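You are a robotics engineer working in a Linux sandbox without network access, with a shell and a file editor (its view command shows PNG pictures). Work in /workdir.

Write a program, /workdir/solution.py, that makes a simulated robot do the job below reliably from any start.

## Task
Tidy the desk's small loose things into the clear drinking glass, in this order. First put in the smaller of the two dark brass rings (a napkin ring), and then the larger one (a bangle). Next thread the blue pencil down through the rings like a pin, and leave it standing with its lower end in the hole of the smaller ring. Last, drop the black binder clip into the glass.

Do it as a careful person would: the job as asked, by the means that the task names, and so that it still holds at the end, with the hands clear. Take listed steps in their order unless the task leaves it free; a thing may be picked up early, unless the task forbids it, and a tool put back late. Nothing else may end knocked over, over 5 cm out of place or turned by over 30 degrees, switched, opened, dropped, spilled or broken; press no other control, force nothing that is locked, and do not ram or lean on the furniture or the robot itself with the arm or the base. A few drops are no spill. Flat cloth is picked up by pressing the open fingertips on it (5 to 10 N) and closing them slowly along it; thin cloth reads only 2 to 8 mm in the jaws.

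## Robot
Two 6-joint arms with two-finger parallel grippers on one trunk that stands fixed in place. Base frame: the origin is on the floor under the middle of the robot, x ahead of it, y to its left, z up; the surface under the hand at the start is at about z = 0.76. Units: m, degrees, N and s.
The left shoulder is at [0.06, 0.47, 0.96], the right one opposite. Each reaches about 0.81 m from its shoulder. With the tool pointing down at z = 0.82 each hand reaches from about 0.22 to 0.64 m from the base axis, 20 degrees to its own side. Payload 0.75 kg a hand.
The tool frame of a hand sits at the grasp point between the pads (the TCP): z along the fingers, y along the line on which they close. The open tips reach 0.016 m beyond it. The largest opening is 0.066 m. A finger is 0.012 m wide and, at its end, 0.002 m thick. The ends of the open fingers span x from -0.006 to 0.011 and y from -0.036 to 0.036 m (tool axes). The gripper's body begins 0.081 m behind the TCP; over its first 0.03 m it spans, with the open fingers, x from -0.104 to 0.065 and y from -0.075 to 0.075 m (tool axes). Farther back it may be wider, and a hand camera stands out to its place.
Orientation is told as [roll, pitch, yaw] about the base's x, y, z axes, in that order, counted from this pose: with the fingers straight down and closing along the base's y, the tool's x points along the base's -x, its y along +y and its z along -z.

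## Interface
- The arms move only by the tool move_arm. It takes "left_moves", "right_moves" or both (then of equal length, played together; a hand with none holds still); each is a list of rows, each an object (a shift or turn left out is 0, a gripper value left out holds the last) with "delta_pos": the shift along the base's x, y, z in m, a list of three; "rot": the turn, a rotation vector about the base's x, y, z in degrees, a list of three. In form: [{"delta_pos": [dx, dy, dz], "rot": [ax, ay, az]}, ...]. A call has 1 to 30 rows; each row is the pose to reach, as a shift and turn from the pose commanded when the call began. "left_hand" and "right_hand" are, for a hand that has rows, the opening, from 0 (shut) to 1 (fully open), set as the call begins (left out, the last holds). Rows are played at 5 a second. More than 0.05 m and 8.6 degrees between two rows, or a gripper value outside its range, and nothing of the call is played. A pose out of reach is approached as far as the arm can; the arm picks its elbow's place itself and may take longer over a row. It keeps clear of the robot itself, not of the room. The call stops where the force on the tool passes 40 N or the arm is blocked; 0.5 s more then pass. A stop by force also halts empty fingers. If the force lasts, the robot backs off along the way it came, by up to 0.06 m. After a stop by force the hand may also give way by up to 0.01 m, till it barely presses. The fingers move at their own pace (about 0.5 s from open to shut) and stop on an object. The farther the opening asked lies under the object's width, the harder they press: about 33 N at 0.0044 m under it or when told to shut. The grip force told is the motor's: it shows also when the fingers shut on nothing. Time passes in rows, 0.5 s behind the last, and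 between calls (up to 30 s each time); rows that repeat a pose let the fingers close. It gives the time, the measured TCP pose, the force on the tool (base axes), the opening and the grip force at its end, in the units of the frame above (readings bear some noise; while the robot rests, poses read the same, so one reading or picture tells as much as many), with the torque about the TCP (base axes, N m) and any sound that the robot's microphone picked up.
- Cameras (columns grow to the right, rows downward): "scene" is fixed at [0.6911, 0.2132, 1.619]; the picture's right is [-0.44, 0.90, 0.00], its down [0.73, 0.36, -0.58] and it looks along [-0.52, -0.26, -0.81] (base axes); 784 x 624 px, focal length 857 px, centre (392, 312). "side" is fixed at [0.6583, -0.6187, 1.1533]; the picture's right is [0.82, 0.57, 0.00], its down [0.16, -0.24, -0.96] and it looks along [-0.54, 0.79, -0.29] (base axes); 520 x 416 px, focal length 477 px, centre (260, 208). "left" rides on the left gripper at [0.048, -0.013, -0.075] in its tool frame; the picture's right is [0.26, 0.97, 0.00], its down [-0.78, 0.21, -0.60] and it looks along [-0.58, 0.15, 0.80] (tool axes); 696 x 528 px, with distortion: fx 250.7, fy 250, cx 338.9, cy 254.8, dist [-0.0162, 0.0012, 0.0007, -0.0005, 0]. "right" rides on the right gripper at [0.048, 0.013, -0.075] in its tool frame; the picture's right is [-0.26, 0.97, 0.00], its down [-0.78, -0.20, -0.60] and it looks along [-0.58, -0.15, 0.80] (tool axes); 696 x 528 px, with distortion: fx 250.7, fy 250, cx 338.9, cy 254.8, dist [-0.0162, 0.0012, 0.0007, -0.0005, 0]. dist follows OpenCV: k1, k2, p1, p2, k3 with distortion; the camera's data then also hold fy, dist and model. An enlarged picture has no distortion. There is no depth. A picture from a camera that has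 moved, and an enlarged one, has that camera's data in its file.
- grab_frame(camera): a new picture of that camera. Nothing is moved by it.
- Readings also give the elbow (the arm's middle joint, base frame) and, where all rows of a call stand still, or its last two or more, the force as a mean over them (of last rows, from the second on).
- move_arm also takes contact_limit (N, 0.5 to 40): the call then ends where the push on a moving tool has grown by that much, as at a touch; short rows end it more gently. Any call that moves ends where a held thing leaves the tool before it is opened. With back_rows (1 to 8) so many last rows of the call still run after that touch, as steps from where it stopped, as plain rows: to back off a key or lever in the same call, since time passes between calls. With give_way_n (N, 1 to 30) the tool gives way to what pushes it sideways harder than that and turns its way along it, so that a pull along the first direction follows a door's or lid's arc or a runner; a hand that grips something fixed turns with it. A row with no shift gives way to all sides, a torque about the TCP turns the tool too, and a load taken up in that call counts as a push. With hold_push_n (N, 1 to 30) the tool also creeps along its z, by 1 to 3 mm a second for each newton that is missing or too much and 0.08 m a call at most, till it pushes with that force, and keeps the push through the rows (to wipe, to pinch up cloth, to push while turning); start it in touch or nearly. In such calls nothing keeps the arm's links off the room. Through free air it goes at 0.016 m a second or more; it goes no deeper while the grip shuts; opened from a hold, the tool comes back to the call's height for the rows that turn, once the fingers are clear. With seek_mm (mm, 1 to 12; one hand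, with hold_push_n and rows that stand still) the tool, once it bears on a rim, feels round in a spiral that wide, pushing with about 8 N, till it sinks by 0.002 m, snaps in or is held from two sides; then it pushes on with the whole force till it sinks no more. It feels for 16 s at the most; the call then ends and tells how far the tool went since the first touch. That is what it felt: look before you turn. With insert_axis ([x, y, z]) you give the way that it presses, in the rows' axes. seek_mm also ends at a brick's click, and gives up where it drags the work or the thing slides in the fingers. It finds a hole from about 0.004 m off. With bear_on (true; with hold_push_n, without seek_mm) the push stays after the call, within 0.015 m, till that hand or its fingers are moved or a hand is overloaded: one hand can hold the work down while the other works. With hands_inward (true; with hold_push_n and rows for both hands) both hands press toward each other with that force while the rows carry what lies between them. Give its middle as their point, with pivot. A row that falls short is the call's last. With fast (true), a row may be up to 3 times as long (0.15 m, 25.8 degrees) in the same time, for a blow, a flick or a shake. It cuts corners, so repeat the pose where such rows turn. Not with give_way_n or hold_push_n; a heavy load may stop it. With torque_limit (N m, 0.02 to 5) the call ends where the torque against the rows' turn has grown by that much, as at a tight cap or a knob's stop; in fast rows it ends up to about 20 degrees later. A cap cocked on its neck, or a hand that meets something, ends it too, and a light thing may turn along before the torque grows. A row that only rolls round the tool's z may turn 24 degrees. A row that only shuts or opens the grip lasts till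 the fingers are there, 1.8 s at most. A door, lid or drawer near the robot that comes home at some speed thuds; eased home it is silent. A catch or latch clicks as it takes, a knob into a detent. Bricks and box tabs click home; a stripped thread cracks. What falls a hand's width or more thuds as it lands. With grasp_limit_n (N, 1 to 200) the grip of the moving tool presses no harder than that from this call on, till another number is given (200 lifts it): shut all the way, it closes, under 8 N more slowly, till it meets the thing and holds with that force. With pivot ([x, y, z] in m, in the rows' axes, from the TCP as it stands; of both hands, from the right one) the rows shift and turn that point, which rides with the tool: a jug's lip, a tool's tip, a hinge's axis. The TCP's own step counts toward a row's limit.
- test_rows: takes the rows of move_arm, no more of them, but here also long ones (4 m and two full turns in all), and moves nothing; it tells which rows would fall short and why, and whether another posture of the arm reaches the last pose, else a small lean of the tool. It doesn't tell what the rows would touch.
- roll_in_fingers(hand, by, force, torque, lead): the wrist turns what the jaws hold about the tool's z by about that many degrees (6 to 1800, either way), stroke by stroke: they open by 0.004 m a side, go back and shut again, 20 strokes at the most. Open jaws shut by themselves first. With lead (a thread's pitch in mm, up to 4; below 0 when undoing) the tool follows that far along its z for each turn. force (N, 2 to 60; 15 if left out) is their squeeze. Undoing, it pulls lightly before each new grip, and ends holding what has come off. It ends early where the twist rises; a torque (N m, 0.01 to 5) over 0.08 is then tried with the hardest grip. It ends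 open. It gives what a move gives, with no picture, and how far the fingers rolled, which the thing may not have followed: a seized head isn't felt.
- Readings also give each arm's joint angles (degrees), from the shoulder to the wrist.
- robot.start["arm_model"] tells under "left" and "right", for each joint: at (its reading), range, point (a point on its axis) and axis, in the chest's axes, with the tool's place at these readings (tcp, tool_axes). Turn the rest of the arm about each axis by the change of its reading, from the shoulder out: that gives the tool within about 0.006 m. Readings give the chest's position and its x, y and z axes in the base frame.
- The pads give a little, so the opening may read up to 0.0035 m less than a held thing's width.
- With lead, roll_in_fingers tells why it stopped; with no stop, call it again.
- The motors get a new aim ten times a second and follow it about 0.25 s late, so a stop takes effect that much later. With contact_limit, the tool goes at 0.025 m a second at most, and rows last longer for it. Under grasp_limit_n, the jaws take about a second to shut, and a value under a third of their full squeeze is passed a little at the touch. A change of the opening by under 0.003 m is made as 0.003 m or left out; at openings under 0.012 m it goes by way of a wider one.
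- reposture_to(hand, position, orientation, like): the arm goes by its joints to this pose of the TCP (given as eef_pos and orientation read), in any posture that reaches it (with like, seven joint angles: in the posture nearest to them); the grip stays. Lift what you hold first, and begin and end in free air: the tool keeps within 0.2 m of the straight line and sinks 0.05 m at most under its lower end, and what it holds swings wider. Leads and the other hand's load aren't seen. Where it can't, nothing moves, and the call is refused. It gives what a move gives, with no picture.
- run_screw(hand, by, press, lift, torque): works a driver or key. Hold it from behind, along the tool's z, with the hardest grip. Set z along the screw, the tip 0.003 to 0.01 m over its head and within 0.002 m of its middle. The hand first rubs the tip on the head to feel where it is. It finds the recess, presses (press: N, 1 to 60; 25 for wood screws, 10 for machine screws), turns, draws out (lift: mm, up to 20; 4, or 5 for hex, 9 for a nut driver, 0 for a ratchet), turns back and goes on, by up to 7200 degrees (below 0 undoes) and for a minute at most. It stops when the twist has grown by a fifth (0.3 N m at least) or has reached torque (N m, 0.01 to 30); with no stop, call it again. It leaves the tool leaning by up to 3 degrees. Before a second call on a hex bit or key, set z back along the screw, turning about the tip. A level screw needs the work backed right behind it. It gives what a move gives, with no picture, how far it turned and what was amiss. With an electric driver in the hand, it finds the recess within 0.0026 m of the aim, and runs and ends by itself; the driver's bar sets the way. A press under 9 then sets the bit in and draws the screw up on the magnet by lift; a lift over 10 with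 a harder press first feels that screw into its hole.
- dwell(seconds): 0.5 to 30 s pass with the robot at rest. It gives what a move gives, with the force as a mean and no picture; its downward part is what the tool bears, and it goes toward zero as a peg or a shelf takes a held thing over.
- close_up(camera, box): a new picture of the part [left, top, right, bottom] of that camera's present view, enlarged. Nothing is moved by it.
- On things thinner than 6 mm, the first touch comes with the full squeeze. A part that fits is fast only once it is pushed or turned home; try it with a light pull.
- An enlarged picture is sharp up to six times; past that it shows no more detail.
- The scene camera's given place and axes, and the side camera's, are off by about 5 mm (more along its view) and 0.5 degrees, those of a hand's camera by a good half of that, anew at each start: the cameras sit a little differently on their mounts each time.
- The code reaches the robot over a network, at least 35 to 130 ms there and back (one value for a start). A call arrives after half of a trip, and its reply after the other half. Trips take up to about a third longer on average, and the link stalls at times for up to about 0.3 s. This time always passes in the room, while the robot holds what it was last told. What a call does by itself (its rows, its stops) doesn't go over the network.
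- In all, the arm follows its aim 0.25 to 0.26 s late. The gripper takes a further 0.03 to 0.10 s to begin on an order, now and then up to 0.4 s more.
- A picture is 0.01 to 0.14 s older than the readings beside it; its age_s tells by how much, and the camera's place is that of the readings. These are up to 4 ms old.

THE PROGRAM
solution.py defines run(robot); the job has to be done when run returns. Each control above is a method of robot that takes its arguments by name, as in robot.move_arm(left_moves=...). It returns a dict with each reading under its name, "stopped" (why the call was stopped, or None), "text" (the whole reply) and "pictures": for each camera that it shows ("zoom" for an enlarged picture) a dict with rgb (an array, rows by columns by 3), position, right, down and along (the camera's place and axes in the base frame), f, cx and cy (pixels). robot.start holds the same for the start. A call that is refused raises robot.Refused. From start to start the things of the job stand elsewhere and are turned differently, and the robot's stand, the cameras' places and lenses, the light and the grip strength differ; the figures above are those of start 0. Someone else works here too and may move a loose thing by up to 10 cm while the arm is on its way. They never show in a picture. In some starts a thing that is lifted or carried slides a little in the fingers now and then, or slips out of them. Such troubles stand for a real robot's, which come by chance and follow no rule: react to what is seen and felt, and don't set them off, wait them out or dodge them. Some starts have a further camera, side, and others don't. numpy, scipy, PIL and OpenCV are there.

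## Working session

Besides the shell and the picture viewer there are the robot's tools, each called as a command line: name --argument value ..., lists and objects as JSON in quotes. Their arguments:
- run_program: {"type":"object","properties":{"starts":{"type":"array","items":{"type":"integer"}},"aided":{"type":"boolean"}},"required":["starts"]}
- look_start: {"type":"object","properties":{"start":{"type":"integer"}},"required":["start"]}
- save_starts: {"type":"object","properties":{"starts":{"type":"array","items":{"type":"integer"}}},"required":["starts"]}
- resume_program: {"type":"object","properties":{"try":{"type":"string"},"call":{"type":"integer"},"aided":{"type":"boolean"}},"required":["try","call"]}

Start 0 reads:
clock: 0.0
left_eef_pos: [0.33, 0.1289, 1.0371]
left_orientation: [0.7, 0.5, -0.1]
left_wrist_force: [1.2, -0.3, -0.2]
left_moment: [-0.09, -0.06, -0.01]
left_finger_gap: 0.066
left_finger_force: 0.1
left_joint angles: [51.6, 15.6, 0.0, 73.7, 0.0, 91.6, 51.5]
left_elbow: [0.1462, 0.3621, 1.2329]
right_eef_pos: [0.2721, -0.1002, 1.0729]
right_orientation: [-0.5, 0.4, 0.1]
right_wrist_force: [0.1, 0.6, 1.3]
right_moment: [0.01, -0.04, -0.01]
right_finger_gap: 0.066
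right_finger_force: 0.1
right_joint angles: [60.1, 14.1, 0.0, 68.9, 0.1, 97.6, 60.0]
right_elbow: [0.1249, -0.356, 1.2357]
chest position: [-0.0001, -0.0001, 0.9599]
chest axes: [[1.0, 0.0, 0.0], [0.0, 1.0, 0.0], [0.0, 0.0, 1.0]]
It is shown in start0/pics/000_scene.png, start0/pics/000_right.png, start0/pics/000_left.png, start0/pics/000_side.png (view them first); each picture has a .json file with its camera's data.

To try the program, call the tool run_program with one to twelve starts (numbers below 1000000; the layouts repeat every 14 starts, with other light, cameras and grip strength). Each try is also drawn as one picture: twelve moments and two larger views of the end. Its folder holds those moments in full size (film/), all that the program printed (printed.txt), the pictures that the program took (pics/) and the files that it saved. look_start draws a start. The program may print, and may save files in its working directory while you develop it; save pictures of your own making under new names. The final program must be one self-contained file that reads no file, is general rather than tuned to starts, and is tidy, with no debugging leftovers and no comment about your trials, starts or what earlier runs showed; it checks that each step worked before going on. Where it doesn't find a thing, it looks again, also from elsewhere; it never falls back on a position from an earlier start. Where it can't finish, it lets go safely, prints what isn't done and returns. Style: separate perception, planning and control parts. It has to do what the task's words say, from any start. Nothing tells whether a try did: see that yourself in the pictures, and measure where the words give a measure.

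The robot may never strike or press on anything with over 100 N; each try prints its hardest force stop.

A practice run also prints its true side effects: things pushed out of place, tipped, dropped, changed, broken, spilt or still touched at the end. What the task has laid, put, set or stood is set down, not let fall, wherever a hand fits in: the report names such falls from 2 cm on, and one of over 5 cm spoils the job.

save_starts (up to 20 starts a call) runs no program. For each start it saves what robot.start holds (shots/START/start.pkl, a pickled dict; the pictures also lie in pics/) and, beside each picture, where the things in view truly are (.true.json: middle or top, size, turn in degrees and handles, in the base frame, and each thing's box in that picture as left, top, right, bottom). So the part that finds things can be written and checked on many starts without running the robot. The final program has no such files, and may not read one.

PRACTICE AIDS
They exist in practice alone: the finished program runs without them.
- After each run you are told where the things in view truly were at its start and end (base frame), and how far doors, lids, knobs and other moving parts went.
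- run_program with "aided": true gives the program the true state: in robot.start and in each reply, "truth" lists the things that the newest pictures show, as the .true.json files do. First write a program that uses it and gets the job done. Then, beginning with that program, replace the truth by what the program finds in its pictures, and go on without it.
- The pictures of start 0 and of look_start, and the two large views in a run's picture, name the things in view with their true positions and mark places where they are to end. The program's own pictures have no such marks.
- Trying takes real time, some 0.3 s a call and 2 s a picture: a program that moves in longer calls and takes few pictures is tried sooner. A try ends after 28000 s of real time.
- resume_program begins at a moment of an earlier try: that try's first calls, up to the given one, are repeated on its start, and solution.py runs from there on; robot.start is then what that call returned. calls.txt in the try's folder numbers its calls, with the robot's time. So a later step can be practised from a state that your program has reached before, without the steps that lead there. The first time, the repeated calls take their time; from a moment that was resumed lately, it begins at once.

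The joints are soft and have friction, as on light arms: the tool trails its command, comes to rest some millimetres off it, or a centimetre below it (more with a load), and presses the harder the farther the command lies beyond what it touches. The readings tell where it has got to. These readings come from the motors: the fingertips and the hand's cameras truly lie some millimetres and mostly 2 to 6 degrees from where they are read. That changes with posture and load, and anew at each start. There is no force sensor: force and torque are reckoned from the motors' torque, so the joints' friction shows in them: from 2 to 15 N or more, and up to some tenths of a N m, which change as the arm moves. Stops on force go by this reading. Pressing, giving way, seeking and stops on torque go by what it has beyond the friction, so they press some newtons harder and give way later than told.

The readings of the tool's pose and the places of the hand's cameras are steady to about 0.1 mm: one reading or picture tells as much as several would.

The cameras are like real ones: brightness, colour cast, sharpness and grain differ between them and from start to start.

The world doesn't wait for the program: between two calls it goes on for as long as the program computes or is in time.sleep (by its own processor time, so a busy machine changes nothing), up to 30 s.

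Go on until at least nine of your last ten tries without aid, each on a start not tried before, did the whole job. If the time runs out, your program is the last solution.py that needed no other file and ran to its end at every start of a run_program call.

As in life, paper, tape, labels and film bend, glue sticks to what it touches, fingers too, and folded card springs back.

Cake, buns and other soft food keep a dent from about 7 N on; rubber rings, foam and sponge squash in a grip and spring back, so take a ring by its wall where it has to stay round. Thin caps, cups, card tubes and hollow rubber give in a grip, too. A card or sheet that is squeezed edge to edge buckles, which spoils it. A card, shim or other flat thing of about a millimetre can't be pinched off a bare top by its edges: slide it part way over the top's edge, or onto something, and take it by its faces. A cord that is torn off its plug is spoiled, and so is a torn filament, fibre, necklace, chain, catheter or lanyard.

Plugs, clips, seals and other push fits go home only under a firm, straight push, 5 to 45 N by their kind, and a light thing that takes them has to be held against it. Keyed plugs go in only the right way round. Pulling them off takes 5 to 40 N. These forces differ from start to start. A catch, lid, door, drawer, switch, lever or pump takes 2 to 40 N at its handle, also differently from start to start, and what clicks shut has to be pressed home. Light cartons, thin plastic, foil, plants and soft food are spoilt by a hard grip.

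```bash
cd /workdir; ls -laR . | head -50; cat start0/pics/*.json; nproc; free -g; python3 -c "import cv2, numpy, scipy; print(cv2.__version__, numpy.__version__, scipy.__version__)"; pip list 2>/dev/null
```

```text
.:
total 16
drwxr-xr-x  4 agent agent 4096 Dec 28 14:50 .
drwxr-xr-x 22 root  root  4096 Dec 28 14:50 ..
drwxr-xr-x  2 agent agent 4096 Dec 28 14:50 pics
drwxr-xr-x  3 agent agent 4096 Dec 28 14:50 start0

./pics:
total 8
drwxr-xr-x 2 agent agent 4096 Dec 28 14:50 .
drwxr-xr-x 4 agent agent 4096 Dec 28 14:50 ..

./start0:
total 12
drwxr-xr-x 3 agent agent 4096 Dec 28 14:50 .
drwxr-xr-x 4 agent agent 4096 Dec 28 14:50 ..
drwxr-xr-x 2 agent agent 4096 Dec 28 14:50 pics

./start0/pics:
total 2032
drwxr-xr-x 2 agent agent   4096 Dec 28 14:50 .
drwxr-xr-x 3 agent agent   4096 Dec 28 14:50 ..
-rw-r--r-- 1 agent agent    275 Jan  1  1970 000_left.json
-rw-r--r-- 1 agent agent 417791 Jan  1  1970 000_left.png
-rw-r--r-- 1 agent agent    278 Jan  1  1970 000_right.json
-rw-r--r-- 1 agent agent 546129 Jan  1  1970 000_right.png
-rw-r--r-- 1 agent agent    197 Jan  1  1970 000_scene.json
-rw-r--r-- 1 agent agent 746088 Jan  1  1970 000_scene.png
-rw-r--r-- 1 agent agent    198 Jan  1  1970 000_side.json
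-rw-r--r-- 1 agent agent 339211 Jan  1  1970 000_side.png
{"position": [0.2817, 0.116, 1.1117], "right": [-0.2539, 0.9671, 0.0148], "down": [0.7812, 0.196, 0.5928], "along": [0.5704, 0.1621, -0.8053], "f": 250.7, "cx": 338.9, "cy": 254.8, "fy": 250.0, "dist": [-0.0162, 0.0012, 0.0007, -0.0005, 0], "model": "radial", "age_s": 0.021}{"position": [0.2242, -0.0874, 1.1474], "right": [0.2545, 0.967, -0.0096], "down": [0.7797, -0.1993, 0.5936], "along": [0.5721, -0.1586, -0.8047], "f": 250.7, "cx": 338.9, "cy": 254.8, "fy": 250.0, "dist": [-0.0162, 0.0012, 0.0007, -0.0005, 0], "model": "radial", "age_s": 0.04}{"position": [0.6911, 0.2132, 1.619], "right": [-0.4416, 0.8972, 0.0], "down": [0.7301, 0.3593, -0.5812], "along": [-0.5215, -0.2566, -0.8138], "f": 857.2, "cx": 392.0, "cy": 312.0, "age_s": 0.071}{"position": [0.6583, -0.6187, 1.1533], "right": [0.8233, 0.5676, 0.0], "down": [0.1639, -0.2377, -0.9574], "along": [-0.5434, 0.7882, -0.2887], "f": 476.6, "cx": 260.0, "cy": 208.0, "age_s": 0.115}2
               total        used        free      shared  buff/cache   available
Mem:               3           0           3           0           0           3
Swap:              0           0           0
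4.12.0 2.3.5 1.16.1
```

View /workdir/start0/pics/000_scene.png

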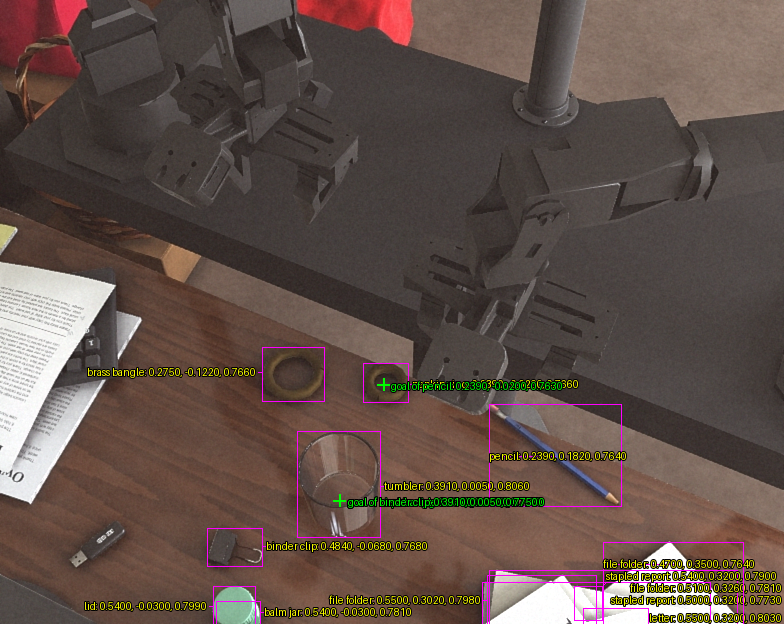

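View /workdir/start0/pics/000_right.png

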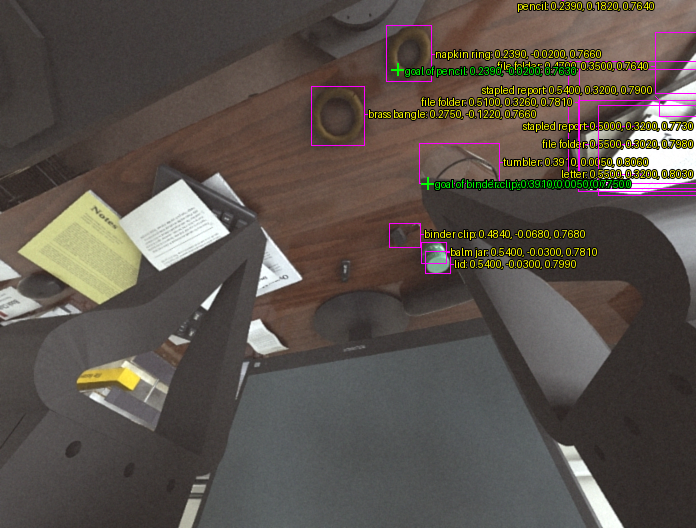

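View /workdir/start0/pics/000_left.png

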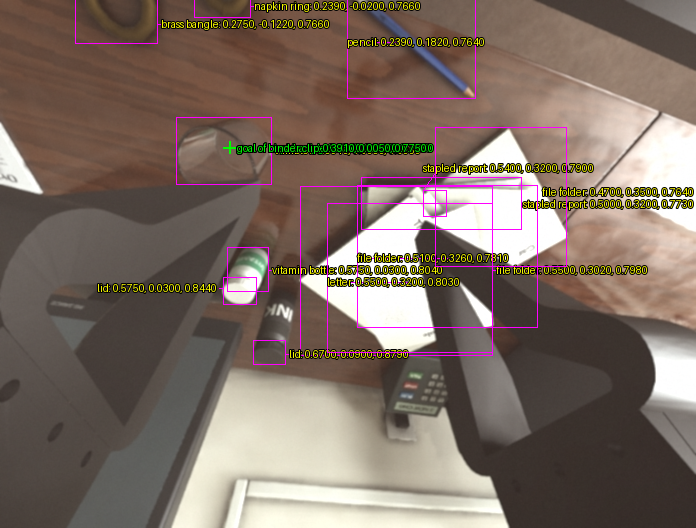

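View /workdir/start0/pics/000_side.png

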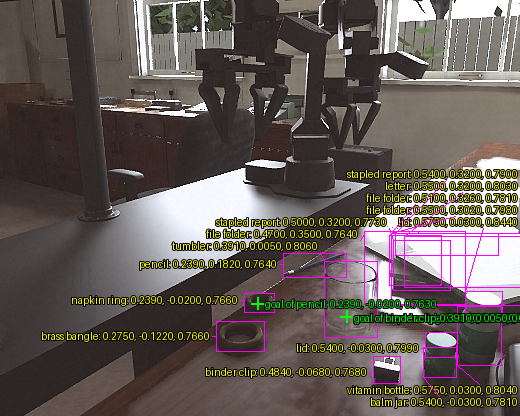

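save_starts --starts '[0,1,2,3,4,5,6,7,8,9,10,11,12,13,14,15,16,17,18,19]'

```text
shots/0: start.pkl, pics/000_scene.true.json, pics/000_right.true.json, pics/000_left.true.json, pics/000_side.true.json
shots/1: start.pkl, pics/000_scene.true.json, pics/000_right.true.json, pics/000_left.true.json, pics/000_side.true.json
shots/2: start.pkl, pics/000_scene.true.json, pics/000_right.true.json, pics/000_left.true.json, pics/000_side.true.json
shots/3: start.pkl, pics/000_scene.true.json, pics/000_right.true.json, pics/000_left.true.json, pics/000_side.true.json
shots/4: start.pkl, pics/000_scene.true.json, pics/000_right.true.json, pics/000_left.true.json, pics/000_side.true.json
shots/5: start.pkl, pics/000_scene.true.json, pics/000_right.true.json, pics/000_left.true.json, pics/000_side.true.json
shots/6: start.pkl, pics/000_scene.true.json, pics/000_right.true.json, pics/000_left.true.json, pics/000_side.true.json
shots/7: start.pkl, pics/000_scene.true.json, pics/000_right.true.json, pics/000_left.true.json, pics/000_side.true.json
shots/8: start.pkl, pics/000_scene.true.json, pics/000_right.true.json, pics/000_left.true.json, pics/000_side.true.json
shots/9: start.pkl, pics/000_scene.true.json, pics/000_right.true.json, pics/000_left.true.json, pics/000_side.true.json
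shots/10: start.pkl, pics/000_scene.true.json, pics/000_right.true.json, pics/000_left.true.json, pics/000_side.true.json
shots/11: start.pkl, pics/000_scene.true.json, pics/000_right.true.json, pics/000_left.true.json, pics/000_side.true.json
shots/12: start.pkl, pics/000_scene.true.json, pics/000_right.true.json, pics/000_left.true.json, pics/000_side.true.json
shots/13: start.pkl, pics/000_scene.true.json, pics/000_right.true.json, pics/000_left.true.json, pics/000_side.true.json
shots/14: start.pkl, pics/000_scene.true.json, pics/000_right.true.json, pics/000_left.true.json, pics/000_side.true.json
shots/15: start.pkl, pics/000_scene.true.json, pics/000_right.true.json, pics/000_left.true.json, pics/000_side.true.json
shots/16: start.pkl, pics/000_scene.true.json, pics/000_right.true.json, pics/000_left.true.json, pics/000_side.true.json
shots/17: start.pkl, pics/000_scene.true.json, pics/000_right.true.json, pics/000_left.true.json, pics/000_side.true.json
shots/18: start.pkl, pics/000_scene.true.json, pics/000_right.true.json, pics/000_left.true.json, pics/000_side.true.json
shots/19: start.pkl, pics/000_scene.true.json, pics/000_right.true.json, pics/000_left.true.json, pics/000_side.true.json
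```

```bash
cd /workdir; cat > tab.py <<'E'
import json,pickle,sys,glob
for s in range(20):
    d=pickle.load(open(f'shots/{s}/start.pkl','rb'))
    T={}
    for f in glob.glob(f'shots/{s}/pics/*.true.json'):
        for t in json.load(open(f))['things']:
            T[(t['name'],tuple(t['centre']))]=t
    print('==',s,list(d['pictures']),d['left_eef_pos'],d['right_eef_pos'],d['chest position'], d['pictures']['scene']['position'], d['pictures']['scene']['f'], d['pictures']['left']['f'])
    for n in ['napkin ring','brass bangle','tumbler','pencil','binder clip']:
        for k,t in T.items():
            if k[0]==n: print('   ',n,t['centre'],t['size'],t['yaw'],t['tilt'],t['foot_top_z'])
    print('    others',sorted(set(k[0] for k in T)))
E
python3 tab.py
```

```text
== 0 ['scene', 'right', 'left', 'side'] [0.33, 0.1289, 1.0371] [0.2721, -0.1002, 1.0729] [-0.0001, -0.0001, 0.9599] [0.6911 0.2132 1.619 ] 857.2 250.7
    napkin ring [0.239, -0.02, 0.766] [0.057, 0.057, 0.017] 6.0 0 [0.758, 0.774]
    brass bangle [0.275, -0.122, 0.766] [0.077, 0.077, 0.017] 121.0 0 [0.758, 0.774]
    tumbler [0.391, 0.005, 0.806] [0.08, 0.078, 0.092] 66.0 0 [0.76, 0.852]
    pencil [0.239, 0.182, 0.764] [0.172, 0.008, 0.008] 73.0 0 [0.76, 0.768]
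    binder clip [0.484, -0.068, 0.768] [0.032, 0.053, 0.017] 14.0 0 [0.76, 0.777]
    others ['balm jar', 'binder clip', 'brass bangle', 'file folder', 'letter', 'lid', 'napkin ring', 'pencil', 'stapled report', 'tumbler', 'vitamin bottle']
== 1 ['scene', 'right', 'left', 'side'] [0.3684, 0.1987, 1.0385] [0.3187, -0.1543, 1.0387] [-0.0001, -0.0001, 0.9598] [ 0.6492 -0.3658  1.5249] 743.6 250.7
    napkin ring [0.239, -0.064, 0.766] [0.057, 0.057, 0.017] 177.0 0 [0.758, 0.774]
    brass bangle [0.459, 0.037, 0.766] [0.077, 0.077, 0.017] 16.0 0 [0.758, 0.774]
    tumbler [0.328, 0.035, 0.806] [0.08, 0.078, 0.092] 72.0 0 [0.76, 0.852]
    pencil [0.374, 0.234, 0.764] [0.172, 0.008, 0.008] -179.0 0 [0.76, 0.768]
    binder clip [0.418, -0.116, 0.768] [0.032, 0.053, 0.017] 176.0 0 [0.76, 0.777]
    others ['balm jar', 'binder clip', 'brass bangle', 'file folder', 'letter', 'lid', 'monitor', 'napkin ring', 'pencil', 'stapled manual', 'stapled report', 'tumbler', 'usb stick', 'vitamin bottle']
== 2 ['scene', 'right', 'left', 'side'] [0.3263, 0.1377, 1.0369] [0.3134, -0.1653, 1.1056] [-0.0, -0.0, 0.9601] [0.6646 0.3478 1.5308] 724.5 250.7
    napkin ring [0.265, 0.001, 0.766] [0.057, 0.057, 0.017] 59.0 0 [0.758, 0.774]
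    brass bangle [0.271, -0.223, 0.766] [0.077, 0.077, 0.017] -155.0 0 [0.758, 0.774]
    tumbler [0.418, 0.05, 0.806] [0.08, 0.078, 0.092] 180.0 0 [0.76, 0.852]
    pencil [0.404, 0.125, 0.764] [0.172, 0.008, 0.008] 177.0 0 [0.76, 0.768]
    binder clip [0.52, -0.136, 0.768] [0.032, 0.053, 0.017] -154.0 0 [0.76, 0.777]
    others ['balm jar', 'binder clip', 'brass bangle', 'file folder', 'letter', 'lid', 'napkin ring', 'pencil', 'stapled report', 'tumbler', 'vitamin bottle']
== 3 ['scene', 'right', 'left', 'side'] [0.3129, 0.1666, 1.0698] [0.322, -0.1488, 1.0613] [0.0002, 0.0001, 0.9598] [-0.0723  0.4336  1.5566] 857.2 250.7
    napkin ring [0.337, -0.112, 0.766] [0.057, 0.057, 0.017] -177.0 0 [0.758, 0.774]
    brass bangle [0.422, -0.054, 0.766] [0.077, 0.077, 0.017] -98.0 0 [0.758, 0.774]
    tumbler [0.396, 0.072, 0.806] [0.08, 0.078, 0.092] 77.0 0 [0.76, 0.852]
    pencil [0.272, 0.172, 0.764] [0.172, 0.008, 0.008] -104.0 0 [0.76, 0.768]
    binder clip [0.53, 0.008, 0.768] [0.032, 0.053, 0.017] -166.0 0 [0.76, 0.777]
    others ['balm jar', 'binder clip', 'brass bangle', 'file folder', 'keyboard', 'letter', 'lid', 'monitor', 'napkin ring', 'pencil', 'stapled manual', 'tumbler', 'usb stick', 'vitamin bottle']
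== 4 ['scene', 'right', 'left', 'side'] [0.3133, 0.1657, 1.0596] [0.3213, -0.1485, 1.0382] [-0.0002, -0.0002, 0.9601] [0.6403 0.3373 1.5273] 827.8 250.7
    napkin ring [0.333, -0.12, 0.766] [0.057, 0.057, 0.017] -119.0 0 [0.758, 0.774]
    brass bangle [0.37, -0.009, 0.766] [0.077, 0.077, 0.017] -115.0 0 [0.758, 0.774]
    tumbler [0.33, 0.1, 0.806] [0.08, 0.078, 0.092] -90.0 0 [0.76, 0.852]
    pencil [0.314, 0.17, 0.764] [0.172, 0.008, 0.008] 174.0 0 [0.76, 0.768]
    binder clip [0.472, -0.007, 0.768] [0.032, 0.053, 0.017] 180.0 0 [0.76, 0.777]
    others ['balm jar', 'binder clip', 'brass bangle', 'file folder', 'keyboard', 'letter', 'lid', 'monitor', 'napkin ring', 'pencil', 'stapled manual', 'tumbler', 'usb stick', 'vitamin bottle']
== 5 ['scene', 'right', 'left', 'side'] [0.2727, 0.0983, 1.0883] [0.3567, -0.218, 1.0386] [-0.0, 0.0, 0.9599] [0.4583 0.8831 1.6235] 857.2 250.7
    napkin ring [0.394, -0.091, 0.766] [0.057, 0.057, 0.017] -115.0 0 [0.758, 0.774]
    brass bangle [0.506, -0.208, 0.766] [0.077, 0.077, 0.017] 36.0 0 [0.758, 0.774]
    tumbler [0.43, 0.0, 0.806] [0.08, 0.078, 0.092] -90.0 0 [0.76, 0.852]
    pencil [0.392, 0.098, 0.764] [0.172, 0.008, 0.008] -30.0 0 [0.76, 0.768]
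    binder clip [0.512, -0.068, 0.768] [0.032, 0.053, 0.017] 87.0 0 [0.76, 0.777]
    others ['balm jar', 'binder clip', 'brass bangle', 'keyboard', 'letter', 'lid', 'monitor', 'napkin ring', 'pencil', 'stapled manual', 'tumbler', 'usb stick']
== 6 ['scene', 'right', 'left', 'side'] [0.336, 0.1104, 1.0374] [0.2672, -0.1131, 1.076] [-0.0001, -0.0001, 0.9599] [0.7357 0.0538 1.6584] 768.7 250.7
    napkin ring [0.244, -0.13, 0.766] [0.057, 0.057, 0.017] -100.0 0 [0.758, 0.774]
    brass bangle [0.447, -0.111, 0.766] [0.077, 0.077, 0.017] -78.0 0 [0.758, 0.774]
    tumbler [0.329, 0.085, 0.806] [0.08, 0.078, 0.092] -99.0 0 [0.76, 0.852]
    pencil [0.247, 0.237, 0.764] [0.172, 0.008, 0.008] -82.0 0 [0.76, 0.768]
    binder clip [0.405, 0.052, 0.768] [0.032, 0.053, 0.017] 3.0 0 [0.76, 0.777]
    others ['balm jar', 'binder clip', 'brass bangle', 'glasses case', 'ink bottle', 'letter', 'lid', 'monitor', 'napkin ring', 'pencil', 'stapled manual', 'tumbler', 'usb stick', 'vitamin bottle']
== 7 ['scene', 'right', 'left', 'side'] [0.345, 0.0796, 1.037] [0.3042, -0.1819, 1.113] [0.0002, 0.0, 0.9599] [ 0.6685 -0.5997  1.4822] 754.3 250.7
    napkin ring [0.383, -0.157, 0.766] [0.057, 0.057, 0.017] -100.0 0 [0.758, 0.774]
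    brass bangle [0.516, -0.162, 0.766] [0.077, 0.077, 0.017] 43.0 0 [0.758, 0.774]
    tumbler [0.368, -0.033, 0.806] [0.08, 0.078, 0.092] 45.0 0 [0.76, 0.852]
    pencil [0.536, 0.057, 0.764] [0.172, 0.008, 0.008] 154.0 0 [0.76, 0.768]
    binder clip [0.617, -0.15, 0.768] [0.032, 0.053, 0.017] -51.0 0 [0.76, 0.777]
    others ['balm jar', 'binder clip', 'brass bangle', 'file folder', 'letter', 'lid', 'napkin ring', 'pencil', 'stapled report', 'tumbler', 'vitamin bottle']
== 8 ['scene', 'right', 'left', 'side'] [0.2753, 0.092, 1.1015] [0.3136, -0.1634, 1.0613] [0.0001, -0.0, 0.96] [0.634  0.2862 1.5927] 857.2 250.7
    napkin ring [0.24, -0.051, 0.766] [0.057, 0.057, 0.017] 170.0 0 [0.758, 0.774]
    brass bangle [0.372, -0.116, 0.766] [0.077, 0.077, 0.017] -123.0 0 [0.758, 0.774]
    tumbler [0.453, 0.099, 0.806] [0.08, 0.078, 0.092] 178.0 0 [0.76, 0.852]
    pencil [0.249, 0.13, 0.764] [0.172, 0.008, 0.008] 95.0 0 [0.76, 0.768]
    binder clip [0.442, 0.0, 0.768] [0.032, 0.053, 0.017] 26.0 0 [0.76, 0.777]
    others ['balm jar', 'binder clip', 'brass bangle', 'keyboard', 'letter', 'lid', 'monitor', 'monitor power key', 'napkin ring', 'pencil', 'stapled manual', 'tumbler', 'usb stick', 'vitamin bottle']
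== 9 ['scene', 'right', 'left', 'side'] [0.3239, 0.1434, 1.0375] [0.2652, -0.1173, 1.0745] [-0.0001, -0.0002, 0.9599] [0.636  0.3509 1.5831] 704.9 250.7
    napkin ring [0.384, -0.01, 0.766] [0.057, 0.057, 0.017] 152.0 0 [0.758, 0.774]
    brass bangle [0.329, -0.12, 0.766] [0.077, 0.077, 0.017] -69.0 0 [0.758, 0.774]
    tumbler [0.268, 0.086, 0.806] [0.08, 0.078, 0.092] 3.0 0 [0.76, 0.852]
    pencil [0.393, 0.192, 0.764] [0.172, 0.008, 0.008] 176.0 0 [0.76, 0.768]
    binder clip [0.465, -0.085, 0.768] [0.032, 0.053, 0.017] -78.0 0 [0.76, 0.777]
    others ['balm jar', 'binder clip', 'brass bangle', 'file folder', 'ink bottle', 'letter', 'lid', 'napkin ring', 'pencil', 'stapled manual', 'stapled report', 'tumbler', 'usb stick', 'vitamin bottle']
== 10 ['scene', 'right', 'left', 'side'] [0.3635, 0.2066, 1.038] [0.2741, -0.0953, 1.071] [-0.0001, -0.0001, 0.9599] [-0.1676  0.4849  1.4195] 819.6 250.7
    napkin ring [0.27, 0.041, 0.766] [0.057, 0.057, 0.017] 87.0 0 [0.758, 0.774]
    brass bangle [0.378, -0.142, 0.766] [0.077, 0.077, 0.017] -175.0 0 [0.758, 0.774]
    tumbler [0.428, 0.074, 0.806] [0.08, 0.078, 0.092] -12.0 0 [0.76, 0.852]
    pencil [0.352, 0.185, 0.764] [0.172, 0.008, 0.008] -12.0 0 [0.76, 0.768]
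    binder clip [0.454, -0.025, 0.768] [0.032, 0.053, 0.017] -23.0 0 [0.76, 0.777]
    others ['balm jar', 'binder clip', 'brass bangle', 'file folder', 'ink bottle', 'letter', 'lid', 'napkin ring', 'pencil', 'stapled report', 'tumbler', 'vitamin bottle']
== 11 ['scene', 'right', 'left', 'side'] [0.3105, 0.1711, 1.1125] [0.3705, -0.1947, 1.038] [0.0, -0.0002, 0.96] [-0.048  -0.3854  1.6071] 857.2 250.7
    napkin ring [0.244, -0.046, 0.766] [0.057, 0.057, 0.017] 95.0 0 [0.758, 0.774]
    brass bangle [0.439, -0.131, 0.766] [0.077, 0.077, 0.017] 87.0 0 [0.758, 0.774]
    tumbler [0.311, 0.097, 0.806] [0.08, 0.078, 0.092] 107.0 0 [0.76, 0.852]
    pencil [0.326, 0.197, 0.764] [0.172, 0.008, 0.008] 21.0 0 [0.76, 0.768]
    binder clip [0.469, -0.027, 0.768] [0.032, 0.053, 0.017] -43.0 0 [0.76, 0.777]
    others ['balm jar', 'binder clip', 'brass bangle', 'keyboard', 'keyboard enter key', 'letter', 'lid', 'monitor', 'monitor power key', 'napkin ring', 'pencil', 'stapled manual', 'tumbler', 'usb stick', 'vitamin bottle']
== 12 ['scene', 'right', 'left', 'side'] [0.3162, 0.1604, 1.0958] [0.281, -0.0703, 1.0657] [0.0, 0.0001, 0.96] [-0.1189 -0.3378  1.6209] 818.1 250.7
    napkin ring [0.303, -0.093, 0.766] [0.057, 0.057, 0.017] 61.0 0 [0.758, 0.774]
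    brass bangle [0.435, -0.122, 0.766] [0.077, 0.077, 0.017] -7.0 0 [0.758, 0.774]
    tumbler [0.33, 0.1, 0.806] [0.08, 0.078, 0.092] -90.0 0 [0.76, 0.852]
    pencil [0.25, 0.35, 0.764] [0.172, 0.008, 0.008] 85.0 0 [0.76, 0.768]
    binder clip [0.438, 0.054, 0.768] [0.032, 0.053, 0.017] -98.0 0 [0.76, 0.777]
    others ['balm jar', 'binder clip', 'brass bangle', 'file folder', 'letter', 'lid', 'monitor', 'napkin ring', 'pencil', 'stapled manual', 'tumbler', 'usb stick', 'vitamin bottle']
== 13 ['scene', 'right', 'left', 'side'] [0.3401, 0.0984, 1.0368] [0.3619, -0.2103, 1.0388] [-0.0, -0.0001, 0.9598] [ 0.7653 -0.2045  1.582 ] 657.6 250.7
    napkin ring [0.39, -0.152, 0.766] [0.057, 0.057, 0.017] 102.0 0 [0.758, 0.774]
    brass bangle [0.508, -0.069, 0.766] [0.077, 0.077, 0.017] -155.0 0 [0.758, 0.774]
    tumbler [0.36, 0.026, 0.806] [0.08, 0.078, 0.092] 104.0 0 [0.76, 0.852]
    pencil [0.338, 0.182, 0.764] [0.172, 0.008, 0.008] -89.0 0 [0.76, 0.768]
    binder clip [0.558, 0.039, 0.768] [0.032, 0.053, 0.017] -68.0 0 [0.76, 0.777]
    others ['balm jar', 'binder clip', 'brass bangle', 'keyboard', 'keyboard enter key', 'keyboard tray', 'letter', 'lid', 'monitor', 'napkin ring', 'pencil', 'stapled manual', 'tumbler', 'usb stick', 'vitamin bottle']
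== 14 ['scene', 'right', 'left', 'side'] [0.2668, 0.1141, 1.1045] [0.3142, -0.164, 1.0808] [-0.0001, 0.0, 0.9599] [0.7241 0.1478 1.6092] 830.1 250.7
    napkin ring [0.239, -0.02, 0.766] [0.057, 0.057, 0.017] 6.0 0 [0.758, 0.774]
    brass bangle [0.275, -0.122, 0.766] [0.077, 0.077, 0.017] 121.0 0 [0.758, 0.774]
    tumbler [0.391, 0.005, 0.806] [0.08, 0.078, 0.092] 66.0 0 [0.76, 0.852]
    pencil [0.239, 0.182, 0.764] [0.172, 0.008, 0.008] 73.0 0 [0.76, 0.768]
    binder clip [0.484, -0.068, 0.768] [0.032, 0.053, 0.017] 14.0 0 [0.76, 0.777]
    others ['balm jar', 'binder clip', 'brass bangle', 'letter', 'lid', 'monitor', 'napkin ring', 'pencil', 'stapled manual', 'tumbler', 'usb stick', 'vitamin bottle']
== 15 ['scene', 'right', 'left', 'side'] [0.3678, 0.1995, 1.0383] [0.3378, -0.1062, 1.0381] [0.0001, 0.0001, 0.96] [0.6738 0.2395 1.6144] 694.0 250.7
    napkin ring [0.239, -0.064, 0.766] [0.057, 0.057, 0.017] 177.0 0 [0.758, 0.774]
    brass bangle [0.459, 0.037, 0.766] [0.077, 0.077, 0.017] 16.0 0 [0.758, 0.774]
    tumbler [0.328, 0.035, 0.806] [0.08, 0.078, 0.092] 72.0 0 [0.76, 0.852]
    pencil [0.374, 0.234, 0.764] [0.172, 0.008, 0.008] -179.0 0 [0.76, 0.768]
    binder clip [0.418, -0.116, 0.768] [0.032, 0.053, 0.017] 176.0 0 [0.76, 0.777]
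    others ['balm jar', 'binder clip', 'brass bangle', 'file folder', 'letter', 'lid', 'monitor', 'napkin ring', 'pencil', 'stapled manual', 'stapled report', 'tumbler', 'usb stick', 'vitamin bottle']
== 16 ['scene', 'right', 'left', 'side'] [0.2814, 0.0718, 1.0925] [0.3061, -0.1785, 1.1215] [-0.0001, 0.0, 0.9599] [ 0.5711 -0.4864  1.5772] 712.3 250.7
    napkin ring [0.265, 0.001, 0.766] [0.057, 0.057, 0.017] 59.0 0 [0.758, 0.774]
    brass bangle [0.271, -0.223, 0.766] [0.077, 0.077, 0.017] -155.0 0 [0.758, 0.774]
    tumbler [0.418, 0.05, 0.806] [0.08, 0.078, 0.092] 180.0 0 [0.76, 0.852]
    pencil [0.404, 0.125, 0.764] [0.172, 0.008, 0.008] 177.0 0 [0.76, 0.768]
    binder clip [0.52, -0.136, 0.768] [0.032, 0.053, 0.017] -154.0 0 [0.76, 0.777]
    others ['balm jar', 'binder clip', 'brass bangle', 'letter', 'lid', 'monitor', 'napkin ring', 'pencil', 'stapled manual', 'tumbler', 'usb stick', 'vitamin bottle']
== 17 ['scene', 'right', 'left', 'side'] [0.3331, 0.1213, 1.0372] [0.2675, -0.1129, 1.0814] [0.0001, 0.0, 0.9599] [ 0.6357 -0.2317  1.6153] 723.0 250.7
    napkin ring [0.337, -0.112, 0.766] [0.057, 0.057, 0.017] -177.0 0 [0.758, 0.774]
    brass bangle [0.422, -0.054, 0.766] [0.077, 0.077, 0.017] -98.0 0 [0.758, 0.774]
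    tumbler [0.396, 0.072, 0.806] [0.08, 0.078, 0.092] 77.0 0 [0.76, 0.852]
    pencil [0.272, 0.172, 0.764] [0.172, 0.008, 0.008] -104.0 0 [0.76, 0.768]
    binder clip [0.53, 0.008, 0.768] [0.032, 0.053, 0.017] -166.0 0 [0.76, 0.777]
    others ['balm jar', 'binder clip', 'brass bangle', 'glasses case', 'ink bottle', 'letter', 'lid', 'monitor', 'napkin ring', 'pencil', 'stapled manual', 'tumbler', 'usb stick', 'vitamin bottle']
== 18 ['scene', 'right', 'left', 'side'] [0.3681, 0.1988, 1.0386] [0.3131, -0.1652, 1.0795] [0.0001, -0.0, 0.9599] [0.0195 0.4298 1.5245] 829.0 250.7
    napkin ring [0.333, -0.12, 0.766] [0.057, 0.057, 0.017] -119.0 0 [0.758, 0.774]
    brass bangle [0.37, -0.009, 0.766] [0.077, 0.077, 0.017] -115.0 0 [0.758, 0.774]
    tumbler [0.33, 0.1, 0.806] [0.08, 0.078, 0.092] -90.0 0 [0.76, 0.852]
    pencil [0.314, 0.17, 0.764] [0.172, 0.008, 0.008] 174.0 0 [0.76, 0.768]
    binder clip [0.472, -0.007, 0.768] [0.032, 0.053, 0.017] 180.0 0 [0.76, 0.777]
    others ['balm jar', 'binder clip', 'brass bangle', 'file folder', 'letter', 'lid', 'napkin ring', 'pencil', 'stapled manual', 'stapled report', 'tumbler', 'vitamin bottle']
== 19 ['scene', 'right', 'left', 'side'] [0.3431, 0.0876, 1.0367] [0.3472, -0.2336, 1.0906] [0.0001, -0.0001, 0.9599] [ 0.854  -0.4811  1.4289] 662.1 250.7
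    napkin ring [0.394, -0.091, 0.766] [0.057, 0.057, 0.017] -115.0 0 [0.758, 0.774]
    brass bangle [0.506, -0.208, 0.766] [0.077, 0.077, 0.017] 36.0 0 [0.758, 0.774]
    tumbler [0.43, 0.0, 0.806] [0.08, 0.078, 0.092] -90.0 0 [0.76, 0.852]
    pencil [0.392, 0.098, 0.764] [0.172, 0.008, 0.008] -30.0 0 [0.76, 0.768]
    binder clip [0.512, -0.068, 0.768] [0.032, 0.053, 0.017] 87.0 0 [0.76, 0.777]
    others ['balm jar', 'binder clip', 'brass bangle', 'file folder', 'letter', 'lid', 'monitor', 'napkin ring', 'pencil', 'stapled manual', 'stapled report', 'tumbler', 'usb stick', 'vitamin bottle']
```

```bash
cd /workdir; mkdir -p v; python3 -c "
import cv2,numpy as np
for k in range(3):
    ims=[cv2.imread(f'shots/{s}/pics/000_scene.png') for s in range(k*6,k*6+6)]
    cv2.imwrite(f'v/sc{k}.png',np.vstack([np.hstack(ims[:3]),np.hstack(ims[3:])]))
"
```

```text
(no output)
```

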